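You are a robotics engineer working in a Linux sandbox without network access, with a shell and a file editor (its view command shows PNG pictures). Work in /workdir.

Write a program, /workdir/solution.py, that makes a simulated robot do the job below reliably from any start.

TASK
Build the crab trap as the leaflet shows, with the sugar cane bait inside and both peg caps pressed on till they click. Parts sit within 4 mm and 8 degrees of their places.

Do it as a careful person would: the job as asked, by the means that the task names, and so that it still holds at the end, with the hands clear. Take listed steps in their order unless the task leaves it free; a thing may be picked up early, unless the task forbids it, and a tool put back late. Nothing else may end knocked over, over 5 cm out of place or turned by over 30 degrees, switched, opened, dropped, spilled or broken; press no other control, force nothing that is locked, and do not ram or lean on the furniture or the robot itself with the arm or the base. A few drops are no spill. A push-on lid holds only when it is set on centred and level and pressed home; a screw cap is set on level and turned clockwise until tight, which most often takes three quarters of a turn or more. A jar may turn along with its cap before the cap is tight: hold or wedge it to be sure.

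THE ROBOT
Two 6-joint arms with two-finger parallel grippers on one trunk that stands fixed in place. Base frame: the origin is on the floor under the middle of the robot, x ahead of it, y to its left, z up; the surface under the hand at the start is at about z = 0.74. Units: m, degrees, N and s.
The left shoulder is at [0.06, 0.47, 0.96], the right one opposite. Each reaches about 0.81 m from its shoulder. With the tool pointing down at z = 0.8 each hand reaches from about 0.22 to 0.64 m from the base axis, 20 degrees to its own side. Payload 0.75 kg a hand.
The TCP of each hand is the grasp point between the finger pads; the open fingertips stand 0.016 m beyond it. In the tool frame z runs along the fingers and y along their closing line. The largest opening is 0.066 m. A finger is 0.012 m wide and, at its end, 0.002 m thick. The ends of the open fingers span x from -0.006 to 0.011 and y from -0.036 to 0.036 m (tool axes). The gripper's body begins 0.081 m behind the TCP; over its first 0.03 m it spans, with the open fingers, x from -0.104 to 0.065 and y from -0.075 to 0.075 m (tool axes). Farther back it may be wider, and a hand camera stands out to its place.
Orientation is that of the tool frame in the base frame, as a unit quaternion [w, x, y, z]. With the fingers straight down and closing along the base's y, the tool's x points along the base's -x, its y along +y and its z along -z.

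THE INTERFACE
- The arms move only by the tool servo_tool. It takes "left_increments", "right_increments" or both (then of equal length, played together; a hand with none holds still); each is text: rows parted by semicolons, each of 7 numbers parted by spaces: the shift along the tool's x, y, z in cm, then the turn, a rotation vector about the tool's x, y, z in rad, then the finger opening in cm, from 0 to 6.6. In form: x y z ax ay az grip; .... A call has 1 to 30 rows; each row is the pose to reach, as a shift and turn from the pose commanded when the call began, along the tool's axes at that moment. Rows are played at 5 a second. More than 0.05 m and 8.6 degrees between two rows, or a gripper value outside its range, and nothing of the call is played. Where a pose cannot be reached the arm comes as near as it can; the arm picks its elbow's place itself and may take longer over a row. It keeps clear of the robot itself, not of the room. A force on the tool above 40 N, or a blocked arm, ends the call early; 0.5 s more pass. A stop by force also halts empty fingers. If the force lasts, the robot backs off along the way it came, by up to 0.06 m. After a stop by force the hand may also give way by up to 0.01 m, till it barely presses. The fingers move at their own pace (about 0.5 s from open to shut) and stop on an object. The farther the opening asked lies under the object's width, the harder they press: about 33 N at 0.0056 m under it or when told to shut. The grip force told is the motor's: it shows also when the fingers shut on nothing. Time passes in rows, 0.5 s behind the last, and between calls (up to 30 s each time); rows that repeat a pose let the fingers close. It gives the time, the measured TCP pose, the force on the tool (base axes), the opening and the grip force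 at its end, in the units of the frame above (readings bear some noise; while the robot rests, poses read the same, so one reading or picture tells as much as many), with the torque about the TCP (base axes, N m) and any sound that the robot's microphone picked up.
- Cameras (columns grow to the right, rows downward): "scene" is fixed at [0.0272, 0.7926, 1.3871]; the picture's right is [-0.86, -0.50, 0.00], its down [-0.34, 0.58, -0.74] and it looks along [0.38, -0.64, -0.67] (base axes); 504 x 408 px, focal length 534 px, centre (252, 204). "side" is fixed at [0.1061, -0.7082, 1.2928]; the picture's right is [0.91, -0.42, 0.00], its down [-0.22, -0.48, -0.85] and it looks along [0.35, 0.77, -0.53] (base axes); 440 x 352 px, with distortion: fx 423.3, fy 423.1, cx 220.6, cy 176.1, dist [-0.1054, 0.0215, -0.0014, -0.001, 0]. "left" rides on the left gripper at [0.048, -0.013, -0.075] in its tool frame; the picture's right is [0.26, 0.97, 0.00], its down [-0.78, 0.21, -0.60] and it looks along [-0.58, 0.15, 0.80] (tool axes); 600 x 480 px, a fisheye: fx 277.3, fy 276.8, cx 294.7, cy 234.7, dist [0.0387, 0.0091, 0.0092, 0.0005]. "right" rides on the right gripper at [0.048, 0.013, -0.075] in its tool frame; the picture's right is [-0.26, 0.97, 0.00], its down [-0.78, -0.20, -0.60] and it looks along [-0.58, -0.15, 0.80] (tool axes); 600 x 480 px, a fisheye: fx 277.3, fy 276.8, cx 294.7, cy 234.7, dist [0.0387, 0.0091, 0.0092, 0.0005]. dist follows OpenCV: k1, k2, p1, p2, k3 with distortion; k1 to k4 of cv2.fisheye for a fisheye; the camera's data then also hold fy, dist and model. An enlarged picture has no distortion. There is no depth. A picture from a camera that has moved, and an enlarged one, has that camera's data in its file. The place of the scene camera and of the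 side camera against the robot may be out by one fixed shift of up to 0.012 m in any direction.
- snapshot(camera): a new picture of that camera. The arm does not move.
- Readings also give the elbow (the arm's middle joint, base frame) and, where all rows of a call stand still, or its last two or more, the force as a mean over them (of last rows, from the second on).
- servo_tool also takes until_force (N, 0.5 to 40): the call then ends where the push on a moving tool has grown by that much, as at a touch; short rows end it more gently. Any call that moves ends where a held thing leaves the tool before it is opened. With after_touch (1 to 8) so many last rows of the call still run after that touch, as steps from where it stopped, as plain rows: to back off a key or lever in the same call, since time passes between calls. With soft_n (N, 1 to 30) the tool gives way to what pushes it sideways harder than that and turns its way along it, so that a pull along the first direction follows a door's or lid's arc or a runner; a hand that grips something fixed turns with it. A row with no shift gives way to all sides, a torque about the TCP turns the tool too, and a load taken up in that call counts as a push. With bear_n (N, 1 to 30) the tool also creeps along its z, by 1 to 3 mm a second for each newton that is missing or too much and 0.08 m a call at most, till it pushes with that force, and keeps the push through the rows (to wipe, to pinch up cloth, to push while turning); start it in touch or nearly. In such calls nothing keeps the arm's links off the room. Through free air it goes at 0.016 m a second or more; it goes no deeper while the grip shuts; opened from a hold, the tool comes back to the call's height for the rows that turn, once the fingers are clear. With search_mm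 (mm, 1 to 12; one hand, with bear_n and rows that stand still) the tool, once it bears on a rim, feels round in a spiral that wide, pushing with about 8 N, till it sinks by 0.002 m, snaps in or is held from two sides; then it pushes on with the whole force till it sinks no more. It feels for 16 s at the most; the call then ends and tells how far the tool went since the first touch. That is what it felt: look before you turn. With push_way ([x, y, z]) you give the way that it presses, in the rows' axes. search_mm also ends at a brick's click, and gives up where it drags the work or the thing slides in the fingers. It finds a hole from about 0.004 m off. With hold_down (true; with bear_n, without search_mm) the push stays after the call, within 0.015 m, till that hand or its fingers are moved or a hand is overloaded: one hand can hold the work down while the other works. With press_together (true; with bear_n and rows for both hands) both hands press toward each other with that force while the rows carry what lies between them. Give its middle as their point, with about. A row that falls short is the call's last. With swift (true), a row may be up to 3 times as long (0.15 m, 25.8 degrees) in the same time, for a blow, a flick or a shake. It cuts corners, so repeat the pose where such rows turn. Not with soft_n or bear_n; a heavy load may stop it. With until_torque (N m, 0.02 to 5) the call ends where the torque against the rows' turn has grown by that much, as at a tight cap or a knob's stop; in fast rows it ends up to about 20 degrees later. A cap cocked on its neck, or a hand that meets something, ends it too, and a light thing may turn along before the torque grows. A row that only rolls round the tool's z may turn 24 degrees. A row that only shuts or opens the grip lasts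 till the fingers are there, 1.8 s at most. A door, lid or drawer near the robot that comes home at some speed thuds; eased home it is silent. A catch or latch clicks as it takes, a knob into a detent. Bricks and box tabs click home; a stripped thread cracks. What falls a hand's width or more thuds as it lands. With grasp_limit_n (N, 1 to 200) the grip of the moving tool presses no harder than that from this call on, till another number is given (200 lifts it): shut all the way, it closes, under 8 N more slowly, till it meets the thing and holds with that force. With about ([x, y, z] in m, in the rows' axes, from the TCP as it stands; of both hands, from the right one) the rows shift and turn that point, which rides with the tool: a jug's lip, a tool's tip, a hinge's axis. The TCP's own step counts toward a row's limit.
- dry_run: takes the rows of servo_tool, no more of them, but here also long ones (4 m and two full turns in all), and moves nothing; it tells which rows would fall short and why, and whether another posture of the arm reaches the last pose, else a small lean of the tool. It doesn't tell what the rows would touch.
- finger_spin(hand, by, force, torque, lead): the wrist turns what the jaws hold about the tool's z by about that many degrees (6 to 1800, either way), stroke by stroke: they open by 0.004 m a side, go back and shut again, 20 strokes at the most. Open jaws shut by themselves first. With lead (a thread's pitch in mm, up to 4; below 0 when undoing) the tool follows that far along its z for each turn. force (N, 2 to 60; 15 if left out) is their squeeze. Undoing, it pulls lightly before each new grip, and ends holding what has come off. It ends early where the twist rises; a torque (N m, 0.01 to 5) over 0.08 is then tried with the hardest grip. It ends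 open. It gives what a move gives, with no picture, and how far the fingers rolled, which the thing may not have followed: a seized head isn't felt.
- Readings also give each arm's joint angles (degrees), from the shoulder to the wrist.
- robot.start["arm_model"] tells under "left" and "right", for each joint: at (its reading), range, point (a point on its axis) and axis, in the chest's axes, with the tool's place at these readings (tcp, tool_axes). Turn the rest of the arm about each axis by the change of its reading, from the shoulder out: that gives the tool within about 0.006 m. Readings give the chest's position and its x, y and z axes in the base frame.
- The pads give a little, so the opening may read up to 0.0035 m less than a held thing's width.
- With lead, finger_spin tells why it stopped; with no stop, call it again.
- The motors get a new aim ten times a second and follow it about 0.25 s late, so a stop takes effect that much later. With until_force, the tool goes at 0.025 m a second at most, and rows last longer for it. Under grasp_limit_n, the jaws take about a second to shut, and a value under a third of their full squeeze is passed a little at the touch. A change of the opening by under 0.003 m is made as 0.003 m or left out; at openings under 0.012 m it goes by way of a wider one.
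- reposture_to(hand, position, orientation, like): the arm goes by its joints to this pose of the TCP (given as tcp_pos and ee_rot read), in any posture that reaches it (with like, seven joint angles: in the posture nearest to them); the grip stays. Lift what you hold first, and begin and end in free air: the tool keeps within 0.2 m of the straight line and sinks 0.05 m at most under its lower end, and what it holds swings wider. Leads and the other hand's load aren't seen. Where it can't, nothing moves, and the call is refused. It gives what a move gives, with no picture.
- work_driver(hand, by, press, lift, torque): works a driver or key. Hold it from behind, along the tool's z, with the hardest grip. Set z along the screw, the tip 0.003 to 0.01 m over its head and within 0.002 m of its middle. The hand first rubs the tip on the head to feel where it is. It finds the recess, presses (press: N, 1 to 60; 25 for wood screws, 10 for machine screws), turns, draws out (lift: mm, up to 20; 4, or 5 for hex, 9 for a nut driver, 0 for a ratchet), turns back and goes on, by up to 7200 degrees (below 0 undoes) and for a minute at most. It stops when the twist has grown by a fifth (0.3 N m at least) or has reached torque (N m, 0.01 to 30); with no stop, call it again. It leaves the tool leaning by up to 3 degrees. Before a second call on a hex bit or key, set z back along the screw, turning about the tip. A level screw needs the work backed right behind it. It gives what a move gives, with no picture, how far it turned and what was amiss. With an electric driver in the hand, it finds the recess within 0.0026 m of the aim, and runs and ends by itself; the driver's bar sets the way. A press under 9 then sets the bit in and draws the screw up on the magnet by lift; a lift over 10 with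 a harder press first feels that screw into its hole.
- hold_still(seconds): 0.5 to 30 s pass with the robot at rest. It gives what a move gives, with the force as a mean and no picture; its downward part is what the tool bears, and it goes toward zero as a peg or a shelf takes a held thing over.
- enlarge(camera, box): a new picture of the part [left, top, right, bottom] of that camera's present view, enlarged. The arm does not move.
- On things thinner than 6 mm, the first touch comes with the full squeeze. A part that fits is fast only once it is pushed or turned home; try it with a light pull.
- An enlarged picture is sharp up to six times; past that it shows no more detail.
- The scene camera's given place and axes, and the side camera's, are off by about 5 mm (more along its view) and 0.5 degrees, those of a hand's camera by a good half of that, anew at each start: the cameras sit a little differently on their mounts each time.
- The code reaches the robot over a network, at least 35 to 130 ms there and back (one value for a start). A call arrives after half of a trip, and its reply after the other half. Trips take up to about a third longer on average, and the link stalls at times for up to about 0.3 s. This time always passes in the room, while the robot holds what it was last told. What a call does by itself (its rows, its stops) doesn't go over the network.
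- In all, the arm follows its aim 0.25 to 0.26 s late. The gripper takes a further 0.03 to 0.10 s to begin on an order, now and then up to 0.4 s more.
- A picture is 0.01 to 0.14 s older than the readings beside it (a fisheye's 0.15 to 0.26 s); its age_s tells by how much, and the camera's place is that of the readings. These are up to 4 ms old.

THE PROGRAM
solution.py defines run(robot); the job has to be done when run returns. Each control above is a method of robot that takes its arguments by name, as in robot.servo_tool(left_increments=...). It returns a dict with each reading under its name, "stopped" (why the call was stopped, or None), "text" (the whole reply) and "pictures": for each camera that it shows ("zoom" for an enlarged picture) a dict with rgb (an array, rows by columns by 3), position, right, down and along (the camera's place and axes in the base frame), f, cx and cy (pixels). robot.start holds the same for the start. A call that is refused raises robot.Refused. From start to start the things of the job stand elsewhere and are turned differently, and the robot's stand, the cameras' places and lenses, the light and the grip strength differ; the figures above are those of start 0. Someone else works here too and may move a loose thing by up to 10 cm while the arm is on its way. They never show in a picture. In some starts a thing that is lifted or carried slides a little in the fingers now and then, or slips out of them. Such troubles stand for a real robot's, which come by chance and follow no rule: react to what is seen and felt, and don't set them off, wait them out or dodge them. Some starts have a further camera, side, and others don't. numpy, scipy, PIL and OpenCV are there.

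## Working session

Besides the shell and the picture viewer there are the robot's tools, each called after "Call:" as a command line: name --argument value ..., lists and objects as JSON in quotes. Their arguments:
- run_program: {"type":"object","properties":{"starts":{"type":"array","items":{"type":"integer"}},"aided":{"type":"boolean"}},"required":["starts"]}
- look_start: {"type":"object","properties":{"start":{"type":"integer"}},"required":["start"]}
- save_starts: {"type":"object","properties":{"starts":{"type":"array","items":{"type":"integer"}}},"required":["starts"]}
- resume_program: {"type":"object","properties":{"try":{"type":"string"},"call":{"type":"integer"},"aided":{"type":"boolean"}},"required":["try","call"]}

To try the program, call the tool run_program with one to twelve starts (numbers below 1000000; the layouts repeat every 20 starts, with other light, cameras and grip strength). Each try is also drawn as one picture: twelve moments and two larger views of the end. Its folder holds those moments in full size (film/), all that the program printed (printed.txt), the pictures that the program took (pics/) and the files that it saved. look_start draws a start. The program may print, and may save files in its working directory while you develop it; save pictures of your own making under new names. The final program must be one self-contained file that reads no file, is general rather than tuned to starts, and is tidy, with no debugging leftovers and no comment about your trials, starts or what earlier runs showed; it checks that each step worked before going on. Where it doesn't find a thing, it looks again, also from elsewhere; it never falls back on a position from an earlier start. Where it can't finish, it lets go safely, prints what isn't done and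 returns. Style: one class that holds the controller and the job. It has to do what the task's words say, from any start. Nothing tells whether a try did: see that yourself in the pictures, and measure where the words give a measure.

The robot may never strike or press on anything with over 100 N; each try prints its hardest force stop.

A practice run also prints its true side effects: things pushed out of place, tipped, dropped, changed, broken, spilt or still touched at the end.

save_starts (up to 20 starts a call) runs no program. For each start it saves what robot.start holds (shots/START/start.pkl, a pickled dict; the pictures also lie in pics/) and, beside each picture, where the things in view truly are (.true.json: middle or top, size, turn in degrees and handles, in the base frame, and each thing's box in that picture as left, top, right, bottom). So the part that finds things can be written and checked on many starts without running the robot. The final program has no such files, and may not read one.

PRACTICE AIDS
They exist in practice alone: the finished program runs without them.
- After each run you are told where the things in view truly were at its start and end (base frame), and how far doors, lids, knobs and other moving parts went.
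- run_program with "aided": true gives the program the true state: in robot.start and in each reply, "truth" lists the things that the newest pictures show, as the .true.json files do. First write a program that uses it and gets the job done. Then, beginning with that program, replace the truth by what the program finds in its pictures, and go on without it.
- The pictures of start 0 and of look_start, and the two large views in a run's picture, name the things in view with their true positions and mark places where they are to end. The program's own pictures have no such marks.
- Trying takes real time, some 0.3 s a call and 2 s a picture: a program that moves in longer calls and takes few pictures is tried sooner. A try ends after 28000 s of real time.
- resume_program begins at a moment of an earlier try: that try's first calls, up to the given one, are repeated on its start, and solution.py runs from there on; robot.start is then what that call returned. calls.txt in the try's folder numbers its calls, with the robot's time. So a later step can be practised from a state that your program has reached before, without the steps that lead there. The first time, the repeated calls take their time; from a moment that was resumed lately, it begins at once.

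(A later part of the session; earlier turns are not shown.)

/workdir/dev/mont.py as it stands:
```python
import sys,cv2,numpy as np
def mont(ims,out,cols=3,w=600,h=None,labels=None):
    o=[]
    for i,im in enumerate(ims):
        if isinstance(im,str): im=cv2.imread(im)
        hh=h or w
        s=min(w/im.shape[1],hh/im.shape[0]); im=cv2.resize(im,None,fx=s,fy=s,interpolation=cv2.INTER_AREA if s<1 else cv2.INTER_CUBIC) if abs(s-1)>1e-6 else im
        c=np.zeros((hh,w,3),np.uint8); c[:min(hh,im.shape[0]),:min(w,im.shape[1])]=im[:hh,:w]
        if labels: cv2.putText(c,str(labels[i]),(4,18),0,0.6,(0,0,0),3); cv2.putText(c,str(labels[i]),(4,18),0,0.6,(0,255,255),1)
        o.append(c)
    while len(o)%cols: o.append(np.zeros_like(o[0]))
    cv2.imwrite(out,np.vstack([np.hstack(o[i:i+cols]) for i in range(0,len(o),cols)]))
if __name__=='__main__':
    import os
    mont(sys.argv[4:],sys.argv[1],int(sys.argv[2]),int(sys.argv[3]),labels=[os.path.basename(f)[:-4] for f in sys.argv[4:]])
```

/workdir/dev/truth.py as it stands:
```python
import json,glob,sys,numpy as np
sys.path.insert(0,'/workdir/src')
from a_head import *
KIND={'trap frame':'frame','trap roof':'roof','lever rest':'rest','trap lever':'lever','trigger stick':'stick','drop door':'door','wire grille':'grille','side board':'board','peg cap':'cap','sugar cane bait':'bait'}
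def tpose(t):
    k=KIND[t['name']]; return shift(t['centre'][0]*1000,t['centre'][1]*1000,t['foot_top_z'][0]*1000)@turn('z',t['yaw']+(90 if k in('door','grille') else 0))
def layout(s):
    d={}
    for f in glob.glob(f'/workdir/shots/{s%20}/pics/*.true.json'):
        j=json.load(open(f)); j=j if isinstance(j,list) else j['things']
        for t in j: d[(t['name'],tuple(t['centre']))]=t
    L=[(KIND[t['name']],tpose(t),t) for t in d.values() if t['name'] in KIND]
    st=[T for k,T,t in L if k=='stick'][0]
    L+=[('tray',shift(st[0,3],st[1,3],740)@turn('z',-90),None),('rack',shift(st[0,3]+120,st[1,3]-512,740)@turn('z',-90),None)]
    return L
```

```bash
cd /workdir; cat src/h_hand.py src/y_run.py; cat dev/harness.py dev/m7.py dev/mk.sh
```

```text
    # ---- Handling ----

    def confirm(self, arm, thing, afresh=False):
        """Looks, and makes sure that a thing stands about as it was thought to."""
        before, view = thing.pose, self.view(arm)
        if not self.study(view, [thing], [thing] * afresh)[0]:
            raise Trouble(f"the {thing.kind} is not where it was", thing)
        if lies(thing.pose) and thing.kind in ROUND and self.shows_hole(view, thing):
            thing.pose = thing.pose @ thing.shape.reversed
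        change = difference(thing.pose, before)
        if length(change[:3]) > 22 or length(change[3:]) > 0.3:
            raise Trouble(f"the {thing.kind} stands otherwise than it seemed")

    def close_on(self, arm, thing, grip, width):
        """Brings the open fingers round a thing and shuts them on it."""
        arm.span, pose = width, self.where(thing) @ grip
        self.make_way(arm)
        self.travel(arm, shift(z=self.headroom(arm, pose, 55)) @ pose, width + 26)
        self.doubt(thing, (2, 2, 0, 0, 0, 1))
        self.confirm(arm, thing, afresh=thing.kind not in PLATES)
        self.glide(arm, self.where(thing) @ grip, 10, width + 18)
        self.confirm(arm, thing)
        self.settle(arm, self.where(thing) @ grip)
        self.grip(arm, 0, 3)
        if abs(arm.width - width) > 3.5:
            raise Trouble(f"the fingers did not shut on the {thing.kind}", thing)

    @staticmethod
    def holds(arm):
        return arm.held is not None and arm.width > arm.span - 4

    def headroom(self, arm, pose, wanted):
        """How far, up to the wanted height, the tool can rise straight from a pose."""
        lifts = np.linspace(wanted, min(wanted, 10), 10)
        q = joint_angles(arm.hand, np.array([shift(z=lift) @ pose for lift in lifts]))
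        return lifts[np.argmax(np.r_[q[:-1, 2] > 22, True])]

    def withdraw(self, arm, height):
        """Lifts the tool straight up."""
        pose = self.where(arm.tool)
        self.glide(arm, shift(z=self.headroom(arm, pose, height)) @ pose, 10, rest=2)

    def take(self, way):
        """Picks a part up. The pads centre it and square it up; the rest stays as it was seen."""
        arm, thing = way.arm, way.thing
        self.close_on(arm, thing, way.grip, way.width)
        found = inverse(way.grip) @ inverse(self.where(thing)) @ self.where(arm.tool)
        twist = difference(inverse(shift(*-PAD) @ found @ shift(*PAD)), shift())
        self.note("took", twist)
        pose = twisted(shift(*PAD), twist * (1, 0, 1, 0, 1, 0)) @ shift(*-PAD) @ inverse(way.hold)
        arm.held, thing.home = thing, thing.pose
        self.attach(thing, arm.tool, pose, (0.7, 0.15, 0.7, 0.4, 0.5, 0.3), PAD)
        self.withdraw(arm, 36)

    def let_go(self, arm):
        """Takes the load off the tool and opens the fingers."""
        arm.slide = np.zeros(6)
        self.follow(arm, [arm.q + arm.offsets])
        self.grip(arm, arm.span + 12, 2)
        arm.held = None

    # ---- Fitting ----

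    def target(self, way, gate):
        """The axes of a way's base, shifted by as much as the gate's host is off its own seat."""
        point, pose = way.seat[:3, 3] + (gate.x, 0, gate.rim), self.where(way.base)
        for host in self.all(gate.host):
            pose = pose @ shift(*apply(host.pose @ inverse(host.seat), point) - point)
        return pose

    def offset(self, way, gate):
        """How far the part's point that meets a gate is from its seat, in the base's axes."""
        point = way.seat[:3, 3] + (gate.x, 0, 0)
        placed = inverse(self.target(way, gate)) @ self.where(way.thing)
        return apply(placed @ inverse(way.seat), point) - point

    def aim(self, way, gate, height):
        """The tool's pose that holds the part on its way in, at this height above its seat."""
        detour = DETOURS.get(way.thing.kind) if way.base in self.all("frame") else None
        aside = np.interp(height, *detour) if detour else 0.0
        return self.target(way, gate) @ shift(aside, 0, height) @ way.seat @ inverse(way.thing.pose)

    def swayed(self, way, gate, height, sway):
        """That pose with the part swung aside at the gate, by the wrist alone."""
        tool = self.aim(way, gate, height)
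        base = self.target(way, gate) @ shift(*way.seat[:3, 3] + (0, 0, height))
        wrist = apply(tool, (0, 0, -WRIST_TO_TCP))
        lever, sway = apply(base, (gate.x, 0, 0)) - wrist, base[:3, :2] @ sway
        axis = unit(apply(base, (gate.pivot, 0, 0)) - wrist if gate.pivot else np.cross(lever, sway))
        angle = sway @ sway / (np.cross(axis, lever) @ sway + 1e-9)
        return twisted(shift(*wrist), np.r_[0, 0, 0, axis * angle]) @ shift(*-wrist) @ tool

    def rub(self, way, gate):
        """Lowers the part through a gate, lightly and from side to side, until the hand sinks."""
        height = min(self.offset(way, gate)[2], gate.rim + 3)
        for sway in gate.sways:
            now = self.offset(way, gate)[2]
            if now < gate.rim - 5:
                return
            height = max(height - 1.3, now - 3.5)
            self.follow(way.arm, [self.angles(way.arm, self.swayed(way, gate, height, sway))])
            self.note("rub", way, gate, height - gate.rim, sway)

    def watch(self, way, touched):
        """Looks at the held part and at what it goes into, which a touch may have shifted."""
        arm, thing, share = way.arm, way.thing, 1.0 if touched else 0.2
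        hosts = [host for gate in way.gates for host in self.all(gate.host)]
        frames = [frame for frame in self.all("frame") if frame is way.base]
        if not self.holds(arm):
            raise Trouble(f"the {thing.kind} slipped out of the fingers")
        self.doubt(thing, share * np.array((0.3, 0.05, 0.3, 0.1, 2, 0.1)), pivot=PAD)
        for frame in frames:
            self.doubt(frame, share * np.array((1, 1, 0, 0, 0, 0.5)))
        for host in hosts:
            self.doubt(host, share * np.full(6, 0.3))
        held, *others = self.look(arm, thing, *frames, *hosts)
        if held is False:
            self.doubt(thing, (8, 0.3, 8, 1, 15, 1), pivot=PAD)
            held, *others = self.look(arm, thing, *frames, *hosts)
        self.note("off", way)
        if frames and others[0] is False and way.tries < 2:
            raise Trouble("the frame is not where it was", way.base)

    def passed(self, way, gate):
        x, y, z = self.offset(way, gate)
        return gate is OPEN_GATE or z < gate.rim - 3 and abs(x) < 5 and abs(y) < 3

    def lower(self, way, gate, height, pace):
        """Lowers the part along its way in."""
        heights = np.linspace(self.offset(way, gate)[2], height, 12)[1:]
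        poses = np.array([self.where(way.arm.tool)] + [self.aim(way, gate, h) for h in heights])
        self.follow(way.arm, self.paced(way.arm, self.angles(way.arm, poses), pace))

    def thread(self, way):
        """Leads the held part through its gates, with a look before and after each."""
        arm, gates, touched = way.arm, way.gates, False
        above = self.aim(way, gates[0], gates[0].rim)
        self.travel(arm, shift(z=self.headroom(arm, above, 22)) @ above)
        for _ in range(14):
            self.watch(way, touched)
            gate = next((gate for gate in gates if not self.passed(way, gate)), None)
            if gate is None:
                return
            gap = self.offset(way, gate)[2] - gate.rim
            touched = 2 < gap < 14 and length(self.offset(way, gate)[:2]) < 12 and not touched
            if touched:
                self.lower(way, gate, gate.rim + 4, 2)
                self.settle(arm, self.aim(way, gate, gate.rim + 4), 0.8, tries=3)
                self.rub(way, gate)
                continue
            if gap < 6:
                self.withdraw(arm, 7 - gap)
            if length(self.offset(way, gate)[:2]) > 15:
                self.travel(arm, self.aim(way, gate, gate.rim + 12))
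            else:
                self.lower(way, gate, gate.rim + 9, 4)
        raise Trouble(f"the {way.thing.kind} does not go in")

    def sink(self, way):
        """Lowers a threaded part until it is seated or goes no farther."""
        gate, before = way.gates[-1], np.inf
        while 0.8 < (now := self.offset(way, gate)[2]) < before - 1:
            self.lower(way, gate, now - 30 if now > 36 else -1.5, 5)
            before = now

    def press(self, way):
        """Presses a cap ever harder, toward the inside of the frame's foot, until it clicks."""
        arm = way.arm
        q, point = arm.q + arm.offsets, self.where(way.thing)[:3, 3]
        push = unit(apply(way.base.pose, way.seat[:3, 3] * (0.9, 0.8, 0)) - point)
        bend = np.degrees(push @ jacobian(arm.hand, q, point)[:3] / 1000 / JOINT_STIFFNESS)
        arm.slide = np.clip(10 * bend, -1, 1)
        for force in range(6, 43, 6):
            reply = self.send(arm, [self.commanded(arm, q + force * bend)] * 2)
            self.note("press", way, force, force * bend, arm.q + arm.offsets - q)
            if self.clicked() or reply["stopped"]:
                break
        self.send(arm, [self.commanded(arm, q)] * 2)

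    def clicked(self):
        return any("snap" in sound or "click" in sound for sound in self.sounds)

    def seat(self, way):
        """Brings the held part home, and makes sure that it is there."""
        thing, gate = way.thing, way.gates[-1]
        snaps = thing.kind == "cap" and gate is not OPEN_GATE
        self.thread(way)
        self.sounds.clear()
        for attempt in range(3):
            if attempt:
                self.rub(way, SimpleNamespace(**{**vars(gate), "rim": self.offset(way, gate)[2] - 1}))
            self.sink(way)
            if snaps:
                self.press(way)
            self.watch(way, True)
            x, y, z = self.offset(way, gate)
            if self.clicked() if snaps else z < 3.5:
                return
        raise Trouble(f"the {thing.kind} does not go home")

    def release(self, way):
        """Lets a seated part go and lifts the hand clear."""
        arm, thing = way.arm, way.thing
        pose = self.where(way.base) @ way.seat
        pose[:2, 3] = self.where(thing)[:2, 3]
        self.let_go(arm)
        if way.base in self.all("frame"):
            thing.fitted, thing.seat = True, way.seat
            self.attach(thing, way.base, way.seat, (0.7, 0.7, 0.3, 0.3, 0.3, 0.5))
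            self.doubt(way.base, (1, 1, 0, 0, 0, 0.5))
        else:
            self.attach(thing, None, pose, (3, 3, 0.05, 0.02, 0.02, 3))
        self.withdraw(arm, 60)

    def carry(self, way):
        """Takes a part and seats it, lifting it out for a new try where that fails."""
        arm, thing = way.arm, way.thing
        self.take(way)
        for way.tries in range(3):
            try:
                self.seat(way)
                return self.release(way)
            except Trouble as trouble:
                self.note("trouble", trouble)
                if way.tries == 2 or not self.holds(arm):
                    raise
                self.withdraw(arm, max(10, way.gates[0].rim + 15 - self.offset(way, way.gates[0])[2]))
                if way.base:
                    self.seek(way.base)
                    self.make_way(arm)

    def set_aside(self, thing, **aims):
        """Puts a part on a free spot of the bench."""
        way = self.way_aside(thing, **aims)
        thing.relays += 1
        if way is None:
            raise Trouble(f"there is no free spot for the {thing.kind}")
        self.note("aside", thing.kind, way.arm.hand, way.seat[:2, 3], way.cost)
        self.carry(way)
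        self.confirm(way.arm, thing, afresh=True)

    def put_back(self, arm):
        """Returns the part in a hand to where it was taken from."""
        thing = arm.held
        gate = HOME_GATES.get(thing.kind, OPEN_GATE)
        base = None if gate is OPEN_GATE else self.all("rack" if thing.kind in PLATES else "tray")[0]
        way = SimpleNamespace(arm=arm, thing=thing, base=base, gates=[gate], tries=0,
                              seat=inverse(self.where(base)) @ thing.home)
        self.withdraw(arm, 130)
        self.seat(way)
        self.release(way)

    # ---- The job ----

    def prepare(self, steps):
        """Gives a way to fit the next part, once the frame and the part stand right for it."""
        way = self.best_way(steps[0])
        if way is None or way.cost > 20 or len(steps) == len(STEPS) - 1 and not self.slid:
            self.slid = True
            self.slide_frame(steps)
            way = self.best_way(steps[0])
        while way and way.relay:
            self.set_aside(way.thing, wanted=([way.arm], way.grip))
            way = self.best_way(steps[0])
        if way is None:
            raise Trouble(f"the {steps[0]} is out of reach")
        return way

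    def fit_part(self, way):
        """Fits a part, and checks that it has stayed in its seat."""
        thing, frame = way.thing, way.base
        self.note("way", way)
        self.carry(way)
        seen = self.look(way.arm, frame, thing)
        self.note("placed", way, seen)
        if seen[1] is False and not self.in_place(thing):
            thing.fitted = False
            self.attach(thing, None, self.where(thing), (5, 5, 5, 5, 5, 5))
            raise Trouble(f"the {thing.kind} has not stayed in its seat", thing)

    def in_place(self, part):
        """Whether a fitted part shows in its seat, or at least not amiss, from some side."""
        results = []
        for tilt, spin in ((10, 0), (30, 45), (30, -45)):
            for view in self.lookout(apply(self.where(part), part.shape.middle), 260, tilt, spin):
                results.append(self.study(view, [part.parent, part])[1])
            if True in results:
                return True
        return False not in results

    def recover(self, trouble):
        """Frees the hands after a trouble, and finds again what was lost by it."""
        lost = trouble.lost
        for arm in self.arms:
            thing = arm.held
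            if self.holds(arm):
                self.put_back(arm)
                continue
            if thing:
                arm.held, lost = None, thing
                self.attach(thing, None, level(self.where(thing), TABLE), (9, 9, 0.05, 0.02, 0.02, 9))
            if self.where(arm.tool)[2, 3] < TABLE + 200:
                self.grip(arm, max(arm.opening, arm.width + 12), 2)
                self.withdraw(arm, 70)
        if lost:
            self.seek(lost)

    def do_step(self, steps):
        """Does the first of these steps, trying anew after each trouble."""
        for attempt in range(7):
            try:
                return self.fit_part(self.prepare(steps))
            except Trouble as trouble:
                self.note("trouble", trouble)
                self.recover(trouble)
                if attempt == 6:
                    raise

    def build(self):
        """Does the whole job, or as much of it as can be done."""
        steps = list(STEPS)
        try:
            for arm in self.arms:
                self.calibrate_mount(self.view(arm, self.robot.start["pictures"][arm.hand]))
            self.survey()
            while steps:
                self.do_step(steps)
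                steps.pop(0)
            print("The crab trap is built.")
        except (Trouble, self.robot.Refused) as trouble:
            print(f"Stopped, because {trouble}. Not fitted: {', '.join(steps)}.")
        self.make_way(None)

def run(robot):
    CrabTrapBuilder(robot).build()


# ======== development harness ========
import pickle, time, traceback
np.set_printoptions(suppress=True, linewidth=200, precision=2)
KIND={'trap frame':'frame','trap roof':'roof','lever rest':'rest','trap lever':'lever','trigger stick':'stick','drop door':'door','wire grille':'grille','side board':'board','peg cap':'cap','sugar cane bait':'bait'}
DEG=np.array([1,1,1,57.3,57.3,57.3])
def tpose(t):
    k=KIND[t['name']]; return shift(t['centre'][0]*1000,t['centre'][1]*1000,t['foot_top_z'][0]*1000)@turn('z',t['yaw']+(90 if k in('door','grille') else 0))
def V(a,n=1): return '['+' '.join('%g'%(round(float(x),n)+0.) for x in np.ravel(a))+']'
class Spy:
    def __init__(s,r): s.r=r; s.start=r.start; s.n=0; s.Refused=r.Refused; s.log=[]; s.truth=r.start.get('truth'); s.seen={}; s.keep()
    def keep(s):
        for u in s.truth or []: s.seen[u['name'],tuple(np.round(u['centre'],2))]=u
    def __getattr__(s,name):
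        def call(**kw):
            s.n+=1; out=getattr(s.r,name)(**kw)
            s.log.append((name,kw,{k:({c:{a:b for a,b in p.items() if a!='rgb'} for c,p in v.items()} if k=='pictures' else v) for k,v in out.items()}))
            if 'truth' in out and name=='snapshot': s.truth=out['truth']; s.keep()
            if out.get('heard') or out.get('stopped'): print('[%d] !'%s.n,name,out.get('heard') or '',out.get('stopped') or '',flush=True)
            return out
        return call
class Dev(CrabTrapBuilder):
    out=[]; verbose=False; dumps=[]
    def say(s,*a): print('[%d]'%s.robot.n,*a,flush=True)
    def true_of(s,t):
        c=apply(s.where(t),t.shape.middle); L=[u for u in s.robot.truth or [] if KIND.get(u['name'])==t.kind]
        if L: u=min(L,key=lambda u:length(np.array(u['centre'])*1000-c)); return np.array(u['centre'])*1000-c,u
    def note(s,tag,*a):
        if tag in('fit','wider'):
            v,g,f=a; t=g[0]; name=('trap' if len(g)>1 else t.kind)
            if f and tag=='wider': s.out.append('(w %d %.2f/%.0f)'%(f.count,f.edges,f.surprise))
            elif f and (t.kind in('frame','fingers') or t is v.arm.held or not s.convincing(f) or f.edges<.68 and t in s.sought): s.out.append('%s %d %.2f/%.1f/%.0f%s'%(name,f.count,f.edges,f.colour,f.surprise,'' if s.convincing(f) else '!!'))
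            if f: s.fits.append((s.robot.n,tag,name,t is v.arm.held,f.count,f.edges,f.colour,f.surprise))
        elif tag=='look':
            v=a[0]; extra=''
            if v.arm.held:
                t=v.arm.held; extra='| slid '+V(difference(shift(*-PAD)@t.pose@inverse(s.hold0)@shift(*PAD),shift())[[0,2,4]]*(1,1,57.3))
                e=s.true_of(t); fe=s.true_of(s.all('frame')[0])
                if e and fe: extra+=' err '+V(s.all('frame')[0].pose[:3,:3].T@(e[0]-fe[0]))
            s.say('LOOK',v.arm.hand[0],' '.join(s.out),extra); s.out.clear()
            im=cv2.resize(np.clip(v.image*1.2,0,255).astype(np.uint8)[:450,:,::-1],None,fx=1.5,fy=1.5,interpolation=cv2.INTER_CUBIC)
            for t in s.things:
                for u in project(v,apply(inverse(s.where(v.arm.camera)),s.outline(v,[t],s.where(t))[0])): cv2.circle(im,tuple((((u+.5)*1.5-.5)*16).astype(int)),10,(0,255,0) if t is v.arm.held else (255,255,0),-1,cv2.LINE_AA,4)
            cv2.imwrite('look_%04d.jpg'%s.robot.n,im)
            s.dumps.append(dict(n=s.robot.n,hand=v.arm.hand,cam=s.where(v.arm.camera),tool=s.where(v.arm.tool),width=v.arm.width,things=[(t.kind,s.where(t),t is v.arm.held) for t in s.things],truth=s.robot.truth))
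        elif tag=='travel':
            if a[2]>10: s.freeze('travel',goal=s.lastgoal,hand=a[0].hand)
            if a[2]>4: s.say('  travel',a[0].hand,'try',a[1],'lack %.1f'%a[2],V(a[3]))
        elif tag=='spot':
            v,t,fits=a; s.out.append('<%s %s>'%(t.kind,' '.join('%.2f/%d%s'%(f.merit,f.count,'L'*int(f.pose[2,2]<.5)) for f in fits[:2]))) if fits else None
        elif tag=='survey':
            s.note('look',a[0]); s.say('SURVEY missing',s.missing())
            if not s.missing(): s.report()
        elif tag=='dragged':
            arm,goal,hold,first=a; fr=s.all('frame')[0]; e=s.true_of(fr)
            s.say('  dragged',V(fr.pose[:2,3],0),'%.0f'%heading(fr.pose),'astray %.0f'%s.astray(fr.pose,goal),'twist %.1f'%heading(hold@inverse(first)),V(hold[:2,3]-first[:2,3]),'F',V(s.reply[arm.hand+'_force'],0))
        elif tag=='way':
            w=a[0]; s.say('WAY',w.thing.kind,w.arm.hand,'%.0f'%w.cost,'grip',V(w.grip[:3,3],0),V(w.grip[:3,2],2))
        elif tag=='trouble': s.say('TROUBLE',a[0]); s.freeze('trouble')
        elif tag=='rub':
            w,g,h,sw=a; s.say('  rub %.1f'%h,V(sw),'at',V(s.offset(w,g)-(0,0,g.rim)),'F',V(s.reply[w.arm.hand+'_force'],0))
        elif tag=='off':
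            w=a[0]; s.say('  off',V(difference(inverse(s.where(w.base))@s.where(w.thing),w.seat)*DEG))
        elif tag=='placed':
            w=a[0]; e=s.true_of(w.thing); fe=s.true_of(s.all('frame')[0])
            s.say('PLACED',w.thing.kind,a[1],V(difference(w.thing.pose,w.seat)*DEG),'err '+V(e[0]-fe[0]) if e and fe else '','%.0fs'%s.reply['time'])
        elif tag=='press':
            w,f,b,dq=a; s.say('  press',f,'bend',V(b),'moved',V(dq),'F',V(s.reply[w.arm.hand+'_force'],0),V(s.offset(w,GATES['cap'][0])))
        elif tag=='took': s.say('took',V(a[0]*DEG))
        else: s.say(tag.upper(),*[V(x) if isinstance(x,np.ndarray) else '%.2f'%x if isinstance(x,float) else x for x in a])
    def free_way(s,arm,goal,balls):
        s.lastgoal=goal; return super().free_way(arm,goal,balls)
    def freeze(s,tag,**kw):
        import sys,types
        m=sys.modules.setdefault('core',types.ModuleType('core')); m.Node=Node; Node.__module__='core'
        pickle.dump(({k:v for k,v in vars(s).items() if k not in('robot','reply')},kw),open('%s_%04d.pkl'%(tag,s.robot.n),'wb'))
    def prepare(s,steps):
        s.freeze('step',steps=list(steps)); return super().prepare(steps)
    fits=[]; sought=()
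    def study(s,v,sought=(),afresh=()):
        s.sought=sought; return super().study(v,sought,afresh)
    def report(s):
        out=[]
        for t in s.things:
            c=apply(s.where(t),t.shape.middle); L=[u for u in s.robot.seen.values() if KIND.get(u['name'])==t.kind]
            if L:
                u=min(L,key=lambda u:length(np.array(u['centre'])*1000-c)); e=np.array(u['centre'])*1000-c
                dy=0 if t.kind in ROUND else (heading(tpose(u))-heading(t.pose)+180)%360-180
                if t.kind in PLATES+('rest',): dy=(dy+90)%180-90
                if length(e)>9 or abs(dy)>6 or (u['tilt']>45)!=(t.pose[2,2]<.5): out.append('%s %s %.0f tilt %d/%.0f'%(t.kind,V(e,0),dy,u['tilt'],np.degrees(np.arccos(t.pose[2,2]))))
        s.say('FOUND',' | '.join(out) or 'all near truth')
    def attach(s,t,parent,pose,*a):
        if parent is not None and any(parent is m.tool for m in s.arms): s.hold0=pose.copy()
        super().attach(t,parent,pose,*a)
    def from_truth(s):
        st=s.robot.start
        for t in st['truth']:
            if t['name'] in KIND: s.doubt(s.new_thing(KIND[t['name']],tpose(t)),(3,3,.05,.02,.02,2))
        p=s.all('stick')[0].pose[:2,3]
        for k,d in(('tray',(0,0)),('rack',(120,-512))): s.doubt(s.new_thing(k,shift(*(p+d),740)@turn('z',-90)),(3,3,.05,.02,.02,1))
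        for a in s.arms:
            v=s.view(a,st['pictures'][a.hand]); s.calibrate_mount(v); s.study(v)
def run(robot):
    b=Dev(Spy(robot)); t0=time.process_time()
    try: main(b)
    except Exception: traceback.print_exc(file=__import__('sys').stdout)
    print('CPU %.0f'%(time.process_time()-t0))
    pickle.dump(b.robot.log,open('calls.pkl','wb')); pickle.dump(b.dumps,open('looks.pkl','wb')); pickle.dump(b.fits,open('fits.pkl','wb')); print('\n'*2500)
def main(b):
    b.build()
#!/bin/bash
# mk.sh main.py : solution.py = core + harness + main
cd /workdir; cat src/[a-x]_*.py dev/harness.py "$@" > solution.py; python3 -m py_compile solution.py && wc -l solution.py
```

```bash
cd /workdir; cat dev/sum.py dev/p.sh dev/load.py; python3 dev/sum.py 022 13 | cut -c1-260 | head -60
```

```text
import sys,re,glob
"""sum.py RUN [START]: one line a part, and what was unusual"""
for d in sorted(glob.glob('/workdir/runs/%s_start%s'%(sys.argv[1],sys.argv[2] if len(sys.argv)>2 else '*'))):
    print('==',d.split('/')[-1]); L=[l.rstrip() for l in open(d+'/printed.txt') if l.strip()]; line=''; rubs=0; slid=''; tb=False
    def flush():
        global line,rubs
        if line: print(line)
        line=''; rubs=0
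    for l in L:
        n=l.split(']')[0][1:]; b=l.split('] ',1)[-1].strip()
        if l.startswith('Traceback'): tb=True
        if tb: flush(); print(l[:160]); continue
        if b.startswith('rub'): rubs+=1; continue
        if rubs: line+=' r%d'%rubs; rubs=0
        if b.startswith('WAY'): flush(); line='%s %s'%(n,' '.join(b.split()[1:4]).replace('left ','l').replace('right ','r')); slid=''
        elif b.startswith('LOOK'):
            m=re.search(r'slid \[(.*?)\]',b)
            if m:
                v=[float(x) for x in m.group(1).split()]; slid=' slid[%s]'%m.group(1) if max(map(abs,v))>3 else ''
            m=re.search(r'(trap|frame) \d+ (0\.[0-5]\d)\S*',b)
            if m and 'trap' in m.group(0): line+=' {%s %s}'%(n,m.group(0))
        elif b.startswith('press'): line+=' p'+b.split()[1]
        elif b.startswith('PLACED'):
            m=re.match(r'PLACED \w+ \[(.*?)\] \[(.*?)\]( err \[.*?\])?',b); v=[abs(float(x)) for x in m.group(2).split()]
            line+=slid+' ok'+('' if m.group(1)=='True, True' else '(%s)'%m.group(1))+(' [%s]'%m.group(2) if max(v)>2 else '')
            if m.group(3) and max(abs(float(x)) for x in m.group(3)[6:-1].split())>2: line+=m.group(3)
        elif b.startswith('took'):
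            if max(abs(float(x)) for x in b[6:-1].split())>2.5: line+=' '+b
        elif b.startswith('off'): pass
        elif b.startswith('! servo_tool snap'): line+=' snap'
        else: flush(); print('  ',l[:170])
    flush()
#!/bin/bash
# p.sh run start [from] [to] [width]
grep -v '^$' /workdir/runs/$1_start$2/printed.txt | sed 's/  */ /g; s/\[ /[/g; s/ \]/]/g' | sed -n "${3:-1},${4:-999}p" | cut -c1-${5:-190}
import sys,types,glob
sys.path.insert(0,'/workdir/dev')
import numpy as np, cv2, pickle, json, time
np.set_printoptions(suppress=True,linewidth=180,precision=2)
src=''.join(open(f).read() for f in sorted(glob.glob('/workdir/src/[a-y]_*.py')))
open('/tmp/core.py','w').write(src); sys.path.insert(0,'/tmp')
from core import *
import core
from truth import layout,tpose,KIND
from mont import mont
def pic(f):
    d=json.load(open(f[:-4]+'.json')); d={k:np.array(v) if isinstance(v,list) else v for k,v in d.items()}; d['rgb']=cv2.imread(f)[...,::-1].copy(); return d
def start(s): return pickle.load(open(f'/workdir/shots/{s}/start.pkl','rb'))
def draw(b,view,z=1):
    im=cv2.resize(np.clip(view.image*1.2,0,255).astype(np.uint8)[...,::-1],None,fx=z,fy=z,interpolation=cv2.INTER_CUBIC)
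    for t in b.things:
        P,D=b.outline(view,[t],b.where(t))
        for u in project(view,apply(inverse(b.where(view.arm.camera)),P)): cv2.circle(im,tuple((((u+.5)*z-.5)*16).astype(int)),int(9*z**.5),(255,255,0),-1,cv2.LINE_AA,4)
    return im
def thaw(f):
    d,kw=pickle.load(open(f,'rb')); b=CrabTrapBuilder.__new__(CrabTrapBuilder); vars(b).update(d); return b,kw
== 022_start13
   [5] SURVEY missing ['rack', 'board', 'board', 'door', 'grille', 'rest', 'bait', 'cap', 'cap']
   [7] SURVEY missing ['door', 'grille', 'rest', 'bait', 'cap']
   [10] SURVEY missing ['rest', 'bait', 'cap']
   [13] SURVEY missing ['bait']
   [15] SURVEY missing ['bait']
   [17] SURVEY missing ['bait']
   [19] REVIEW rest [0.7 0.8 0 0 0 0.1] 0.87
   [19] SURVEY missing ['bait']
   [21] SURVEY missing ['bait']
   [24] REVIEW lever [1.1 3 0 0 0 0] 0.95
   [24] REVIEW cap [0.3 0.2 0 0 0 0] 1.01
   [24] SURVEY missing ['bait']
   [27] SURVEY missing ['bait']
   [29] REVIEW grille [-0.3 -1.7 0 0 0 0] 0.92
   [29] SURVEY missing ['bait']
   [32] SURVEY missing ['bait']
   [34] SURVEY missing ['bait']
   [37] SURVEY missing ['bait']
   [39] SURVEY missing ['bait']
   [41] SURVEY missing ['bait']
   [43] REVIEW roof [1 -1.4 0 0 0 0] 0.87
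   [43] SURVEY missing ['bait']
   [46] SURVEY missing ['bait']
   [49] REVIEW cap [0 0.7 0 0 0 0] 1.01
   [49] SURVEY missing ['bait']
   [51] SURVEY missing ['bait']
   [53] SURVEY missing ['bait']
   [56] REVIEW lever [1 3.3 0 0 0 0] 0.97
   [56] SURVEY missing ['bait']
   [59] SURVEY missing ['bait']
   [61] SURVEY missing ['bait']
   [64] SURVEY missing ['bait']
   [66] SURVEY missing ['bait']
   [69] REVIEW cap [-1.3 -0.2 0 0 0 0] 0.93
   [69] SURVEY missing ['bait']
   [71] SURVEY missing ['bait']
   Stopped, because not found: bait. Not fitted: bait, board, board, grille, roof, cap, cap, door, rest, lever, stick.
   CPU 66
```

```bash
cd /workdir; python3 dev/sum.py 022 3 | cut -c1-220 | head -90
```

```text
== 022_start3
   [5] SURVEY missing ['rack', 'board', 'board', 'door', 'grille', 'cap']
   [7] SURVEY missing ['door']
   [10] SURVEY missing []
   [10] FOUND frame [5 12 0] 1 tilt 0/0 | roof [0 11 0] 1 tilt 0/0 | rest [3 10 -1] 0 tilt 0/0 | cap [-3 10 0] 0 tilt 0/0 | board [11 11 -1] 1 tilt 0/0 | board [10 13 -1] 1 
10 bait l1 r7 ok
   [39] ROUTE 12 [324.7 5.2] 5.50
   [46]   dragged [368 79] -74 astray 37 twist 6.1 [1.8 0.4] F [-1 4 0]
   [50] ROUTE 11 [320.5 6.7] 6.42
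   [57]   dragged [367 69] -65 astray 35 twist 6.1 [1.7 0.1] F [-5 11 6]
   [61] ROUTE 10 [330.9 8.5] -1.05
   [68]   dragged [359 61] -53 astray 20 twist 2.8 [0.6 -0.3] F [-4 10 2]
   [70]   dragged [349 61] -36 astray 15 twist 4.0 [0.7 -0.3] F [-3 8 -1]
   [72]   dragged [341 42] -18 astray 6 twist 3.9 [0.8 -0.5] F [-2 9 2]
   [74]   dragged [335 18] -1 astray 9 twist 2.8 [0.9 -0.5] F [-4 11 0]
   [76]   dragged [333 14] 0 astray 9 twist 1.6 [1 -0.5] F [-2 14 0]
80 board r2 r5 r7 ok
121 board r3 r6 r6 r6 ok
177 grille r1 {181 trap 203 0.35/1.0/2!!}
   [184]   travel right try 399 lack 31.3 [16 22.1]
   [184] TROUBLE the right arm has no free way
 r6 r7 ok
221 roof l2 r7 ok
250 cap l3 took [-0.4 0.6 4.9 -0.2 -0.1 -0.2] r18 r18 r18 r18 r18 r18
   [416] TROUBLE the cap does not go in
 r18 r18 r18 r18 r18 r18
   [578] TROUBLE the cap does not go in
 r18 r18 r18 r18 r18
   [719] TROUBLE the cap does not go in
   [719] TROUBLE the cap does not go in
728 cap l3 took [-0.4 0.1 4.2 0.2 -0.2 0] r18
   [771] REVIEW cap [3.5 0 0 0 0 0] 1.01
   [773] REVIEW cap [-2.3 -0.1 0 0 0 0] 0.96
 r18
   [798] REVIEW cap [2.6 1.3 0 0 0 0] 1.00
 r18
   [821] REVIEW cap [-2.8 -1 0 0 0 0] 1.02
 r18 r18
   [873] TROUBLE the cap does not go in
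 r18
   [913] REVIEW door [-1.9 3.7 0 0 0 0.1] 0.91
   [913] REVIEW cap [4.9 1.4 0 0 0 0] 1.01
   [915] REVIEW cap [-3 -0.4 0 0 0 0] 0.99
 r18 r18
   [967] REVIEW cap [4.6 1 0 0 0 0] 0.98
   [969] REVIEW cap [-2.5 0 0 0 0 0] 0.98
   [970] TROUBLE the cap does not go in
 r18 r18
   [1032] REVIEW cap [3.7 1.4 0 0 0 0] 1.02
   [1034] REVIEW cap [-2 -0.1 0 0 0 0] 0.99
 r18
   [1061] REVIEW cap [1.6 0.8 0 0 0 0] 0.98
 r18
   [1084] REVIEW cap [-2.3 -1 0 0 0 0] 1.01
 r18
   [1110] TROUBLE the cap does not go in
   [1110] TROUBLE the cap does not go in
1120 cap l3 took [0.2 0 4 0 0 0.1] r18 r18 r18 r18 r18 r18
   [1288] TROUBLE the cap does not go in
 r18 r18 r18 r18 r18 r18
   [1449] TROUBLE the cap does not go in
 r18 r18 r18 r18 r18 r18
   [1612] TROUBLE the cap does not go in
   [1612] TROUBLE the cap does not go in
1621 cap l3 r18 r18
   [1686] REVIEW cap [4.8 0.2 0 0 0 0] 1.01
 r18
   [1709] REVIEW cap [-4.4 -0.3 0 0 0 0] 0.98
   [1711] REVIEW cap [1.8 1 0 0 0 0] 0.96
 r18
   [1734] REVIEW cap [-2.4 -0.5 0 0 0 0] 0.99
 r18 r18 r18
   [1810] TROUBLE the cap does not go in
 r18 r18 r18 r18 r18 r18
   [1974] TROUBLE the cap does not go in
 r18 r18 r18 r18 r18 r18
   [2139] TROUBLE the cap does not go in
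   [2139] TROUBLE the cap does not go in
2149 cap l3
   [2151] REVIEW cap [0 0 0 0 0 0.1] 0.98
 r18 r18 r18 r18 r18
   [2298] TROUBLE the cap does not go in
 r18 r18 r18
   [2385] REVIEW cap [1.9 0.5 0 0 0 0] 0.94
 r18 r18 r18 r18
   [2485] TROUBLE the cap does not go in
 r18 r18 r18 r18 r18 r18 r18
   [2672] TROUBLE the cap does not go in
   [2672] TROUBLE the cap does not go in
2681 cap l3 took [1 0.1 3.3 -0.1 0.1 0.2] r18 r18 r18 r18 r18 r18 r18
```

```bash
cd /workdir; grep -v '^$' runs/022_start3/printed.txt | sed 's/  */ /g' | awk -F'[][]' '$2>=221 && $2<=300' | cut -c1-200
```

```text
[221] LOOK r trap 891 0.74/0.7/0 frame 485 0.72/0.7/0 
[221] PLACED grille [True, True] [-0.4 0.3 0.1 -0.1 0.3 -0.3] err [0.6 -0.2 0.3] 316s
[221] WAY roof left 2 grip [3 0 28] [0 0 -1]
[224] LOOK l trap 124 0.66/1.0/2 frame 79 0.65/1.0/0 <roof 1.00/395 1.00/395> 
[226] LOOK l trap 69 0.65/1.0/0 frame 48 0.71/1.0/0 
[227] took [0.4 0 0.1 -0.1 0.1 0]
[230] LOOK l frame 10 0.82/1.0/0 roof 358 0.78/0.9/1 | slid [0.3 -0.5 0.2] err [0.2 -0.1 -0.6]
[230] off [-0.8 1.5 44.4 0.1 0.1 0.1]
[232] LOOK l trap 36 0.66/1.0/0 (w 35 0.71/2) frame 36 0.67/1.0/0 roof 359 0.79/0.9/0 | slid [0.3 -0.5 0.2] err [0.8 0.6 -1.4]
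[232] off [-0.4 0.7 31.2 -0.2 0 -0.1]
[236] rub 1.7 [1.8 0] at [1.8 0.1 0.9] F [-1 -2 2]
[237] rub 0.4 [-1.8 0.7] at [-1.4 1.7 0.2] F [0 -1 1]
[238] rub -0.9 [1.6 -1.4] at [0.4 -0.9 -2.4] F [-1 0 3]
[239] rub -2.2 [-1.1 2] at [-0.9 0.6 -3.3] F [3 -5 -2]
[240] rub -3.5 [0.4 -2.4] at [-0.4 -1.2 -3.2] F [-3 5 0]
[241] rub -4.8 [0.5 2.6] at [0.5 0.9 -4.7] F [-2 4 0]
[242] rub -6.1 [-1.4 -2.4] at [-0.8 -1.1 -7] F [0 3 0]
[243] LOOK l trap 64 0.66/1.0/2 (w 62 0.78/5) frame 68 0.64/1.0/1 roof 358 0.78/0.9/0 | slid [0.3 -0.5 0.3] err [0.5 -1.4 -0.6]
[243] off [-1.3 0.8 15.4 -0.1 0.6 -0.1]
[246] LOOK l trap 83 0.76/1.0/1 frame 83 0.76/1.0/1 roof 356 0.79/0.9/1 | slid [0.3 -0.5 0.5] err [0.5 -0.4 -0.7]
[246] off [-0.2 -0.2 0.5 0.1 0.3 0]
[250] LOOK l trap 514 0.76/0.6/1 frame 123 0.69/0.6/0 
[250] PLACED roof [True, True] [0.3 0.2 0.1 -0.1 0.1 0.1] err [0 -0.8 -0.3] 356s
[250] WAY cap left 3 grip [2 -2 20] [0 0 -1]
[252] LOOK l trap 226 0.79/0.8/2 frame 107 0.80/0.8/0 <cap 1.02/39 1.02/39> 
[254] LOOK l trap 123 0.76/1.0/1 frame 79 0.76/1.0/0 
[259] took [-0.4 0.6 4.9 -0.2 -0.1 -0.2]
[262] LOOK l trap 454 0.65/0.8/3 (w 456 0.65/3) frame 206 0.71/0.8/5 cap 24 0.82/1.0/1 | slid [-0.5 -0.4 -0.1] err [0.5 -2.5 -1.6]
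[262] off [1.7 0.5 42.8 -0.1 0.1 0.2]
[264] LOOK l trap 467 0.66/0.9/4 (w 468 0.66/2) frame 212 0.69/0.9/1 cap 24 0.74/1.0/0 | slid [-0.5 -0.3 -0.1] err [0.6 -1.5 -2]
[264] off [1.7 0.5 28.1 0 0 0]
[266] LOOK l trap 431 0.67/1.0/1 (w 431 0.67/1) frame 192 0.70/1.0/6 cap 24 0.79/1.0/0 | slid [-0.5 -0.3 -0.1] err [0.6 -1.7 -1.6]
[266] off [0.6 1.6 26.8 0.2 0.1 -0.1]
[271] rub 6.1 [1.6 0] at [1.8 1.4 9.7] F [1 -2 2]
[272] rub 6.2 [-1.6 0.6] at [-1.7 2.2 9.3] F [0 1 1]
[273] rub 5.8 [1.4 -1.2] at [1.1 0.8 9.1] F [1 1 2]
[274] rub 5.6 [-1 1.8] at [-0.9 4.5 9.2] F [0 3 2]
[275] rub 5.7 [0.4 -2.1] at [0.1 -0.2 8.9] F [2 -4 2]
[276] rub 5.4 [0.4 2.3] at [0.2 3.6 8.8] F [2 -2 1]
[277] rub 5.3 [-1.2 -2.1] at [-2.2 0.5 8.6] F [0 2 1]
[278] rub 5.1 [2 1.7] at [1.6 3.7 8.8] F [0 2 1]
[279] rub 5.3 [-2.6 -0.9] at [-2.6 2.1 8.7] F [-1 1 2]
[280] rub 5.2 [2.9 0] at [1.8 2.1 8.3] F [1 -2 2]
[281] rub 4.8 [-2.8 1] at [-2.4 3.3 8.5] F [-1 2 1]
[282] rub 5.0 [2.4 -2] at [2.3 -0.4 8.2] F [1 -1 2]
[283] rub 4.7 [-1.6 2.9] at [-2.2 3.8 8.2] F [1 -4 1]
[284] rub 4.7 [0.6 -3.4] at [-0.4 -1.1 7.6] F [0 0 2]
[285] rub 4.1 [0.6 3.5] at [-0.3 6 7.3] F [0 1 1]
[286] rub 3.8 [-1.9 -3.2] at [-1.3 -1.1 7.2] F [1 -2 3]
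[287] rub 3.7 [3 2.5] at [1.9 4.3 7.2] F [0 1 0]
[288] rub 3.7 [-3.8 -1.4] at [-3.7 0.3 6.8] F [0 -3 2]
[289] LOOK l trap 424 0.67/1.0/1 (w 424 0.67/0) frame 204 0.70/0.9/3 cap 24 0.79/1.0/0 | slid [-0.5 -0.3 -0.3] err [-1.1 -2.1 -1.2]
[289] off [-2.8 1.2 20.3 -0.2 0.8 0.1]
[291] LOOK l trap 431 0.68/1.0/8 (w 411 0.68/2) frame 193 0.63/0.9/5 cap 24 0.80/1.0/0 | slid [-0.5 -0.3 -0.4] err [-0.8 -2.7 -1]
[291] off [0 2.8 24.1 0.7 0.4 0]
[296] rub 4.7 [1.6 0] at [1.5 2.3 8] F [-1 3 1]
[297] rub 4.5 [-1.6 0.6] at [-0.6 1.6 8.3] F [-1 -1 1]
[298] rub 4.8 [1.4 -1.2] at [1.5 1.7 7.9] F [-2 2 2]
[299] rub 4.4 [-1 1.8] at [-0.5 3.7 8] F [-1 2 2]
[300] rub 4.5 [0.4 -2.1] at [-0.7 1.8 7.2] F [-2 7 0]
```

```bash
cd /workdir; ls runs/022_start3/look_02*.jpg | head -30; ls runs/022_start3 | grep -v look_ | head -30; cat dev/mont.py
```

```text
runs/022_start3/look_0201.jpg
runs/022_start3/look_0203.jpg
runs/022_start3/look_0212.jpg
runs/022_start3/look_0217.jpg
runs/022_start3/look_0221.jpg
runs/022_start3/look_0224.jpg
runs/022_start3/look_0226.jpg
runs/022_start3/look_0230.jpg
runs/022_start3/look_0232.jpg
runs/022_start3/look_0243.jpg
runs/022_start3/look_0246.jpg
runs/022_start3/look_0250.jpg
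runs/022_start3/look_0252.jpg
runs/022_start3/look_0254.jpg
runs/022_start3/look_0262.jpg
runs/022_start3/look_0264.jpg
runs/022_start3/look_0266.jpg
runs/022_start3/look_0289.jpg
runs/022_start3/look_0291.jpg
calls.pkl
calls.txt
film
film.png
fits.pkl
looks.pkl
pics
printed.txt
solution.py
step_0010.pkl
step_0039.pkl
step_0121.pkl
step_0177.pkl
step_0221.pkl
step_0250.pkl
step_0728.pkl
step_1120.pkl
step_1621.pkl
step_2149.pkl
step_2681.pkl
step_3254.pkl
travel_0184.pkl
trouble_0184.pkl
trouble_0416.pkl
trouble_0578.pkl
trouble_0719.pkl
trouble_0873.pkl
trouble_0970.pkl
trouble_1110.pkl
trouble_1288.pkl
import sys,cv2,numpy as np
def mont(ims,out,cols=3,w=600,h=None,labels=None):
    o=[]
    for i,im in enumerate(ims):
        if isinstance(im,str): im=cv2.imread(im)
        hh=h or w
        s=min(w/im.shape[1],hh/im.shape[0]); im=cv2.resize(im,None,fx=s,fy=s,interpolation=cv2.INTER_AREA if s<1 else cv2.INTER_CUBIC) if abs(s-1)>1e-6 else im
        c=np.zeros((hh,w,3),np.uint8); c[:min(hh,im.shape[0]),:min(w,im.shape[1])]=im[:hh,:w]
        if labels: cv2.putText(c,str(labels[i]),(4,18),0,0.6,(0,0,0),3); cv2.putText(c,str(labels[i]),(4,18),0,0.6,(0,255,255),1)
        o.append(c)
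    while len(o)%cols: o.append(np.zeros_like(o[0]))
    cv2.imwrite(out,np.vstack([np.hstack(o[i:i+cols]) for i in range(0,len(o),cols)]))
if __name__=='__main__':
    import os
    mont(sys.argv[4:],sys.argv[1],int(sys.argv[2]),int(sys.argv[3]),labels=[os.path.basename(f)[:-4] for f in sys.argv[4:]])
```

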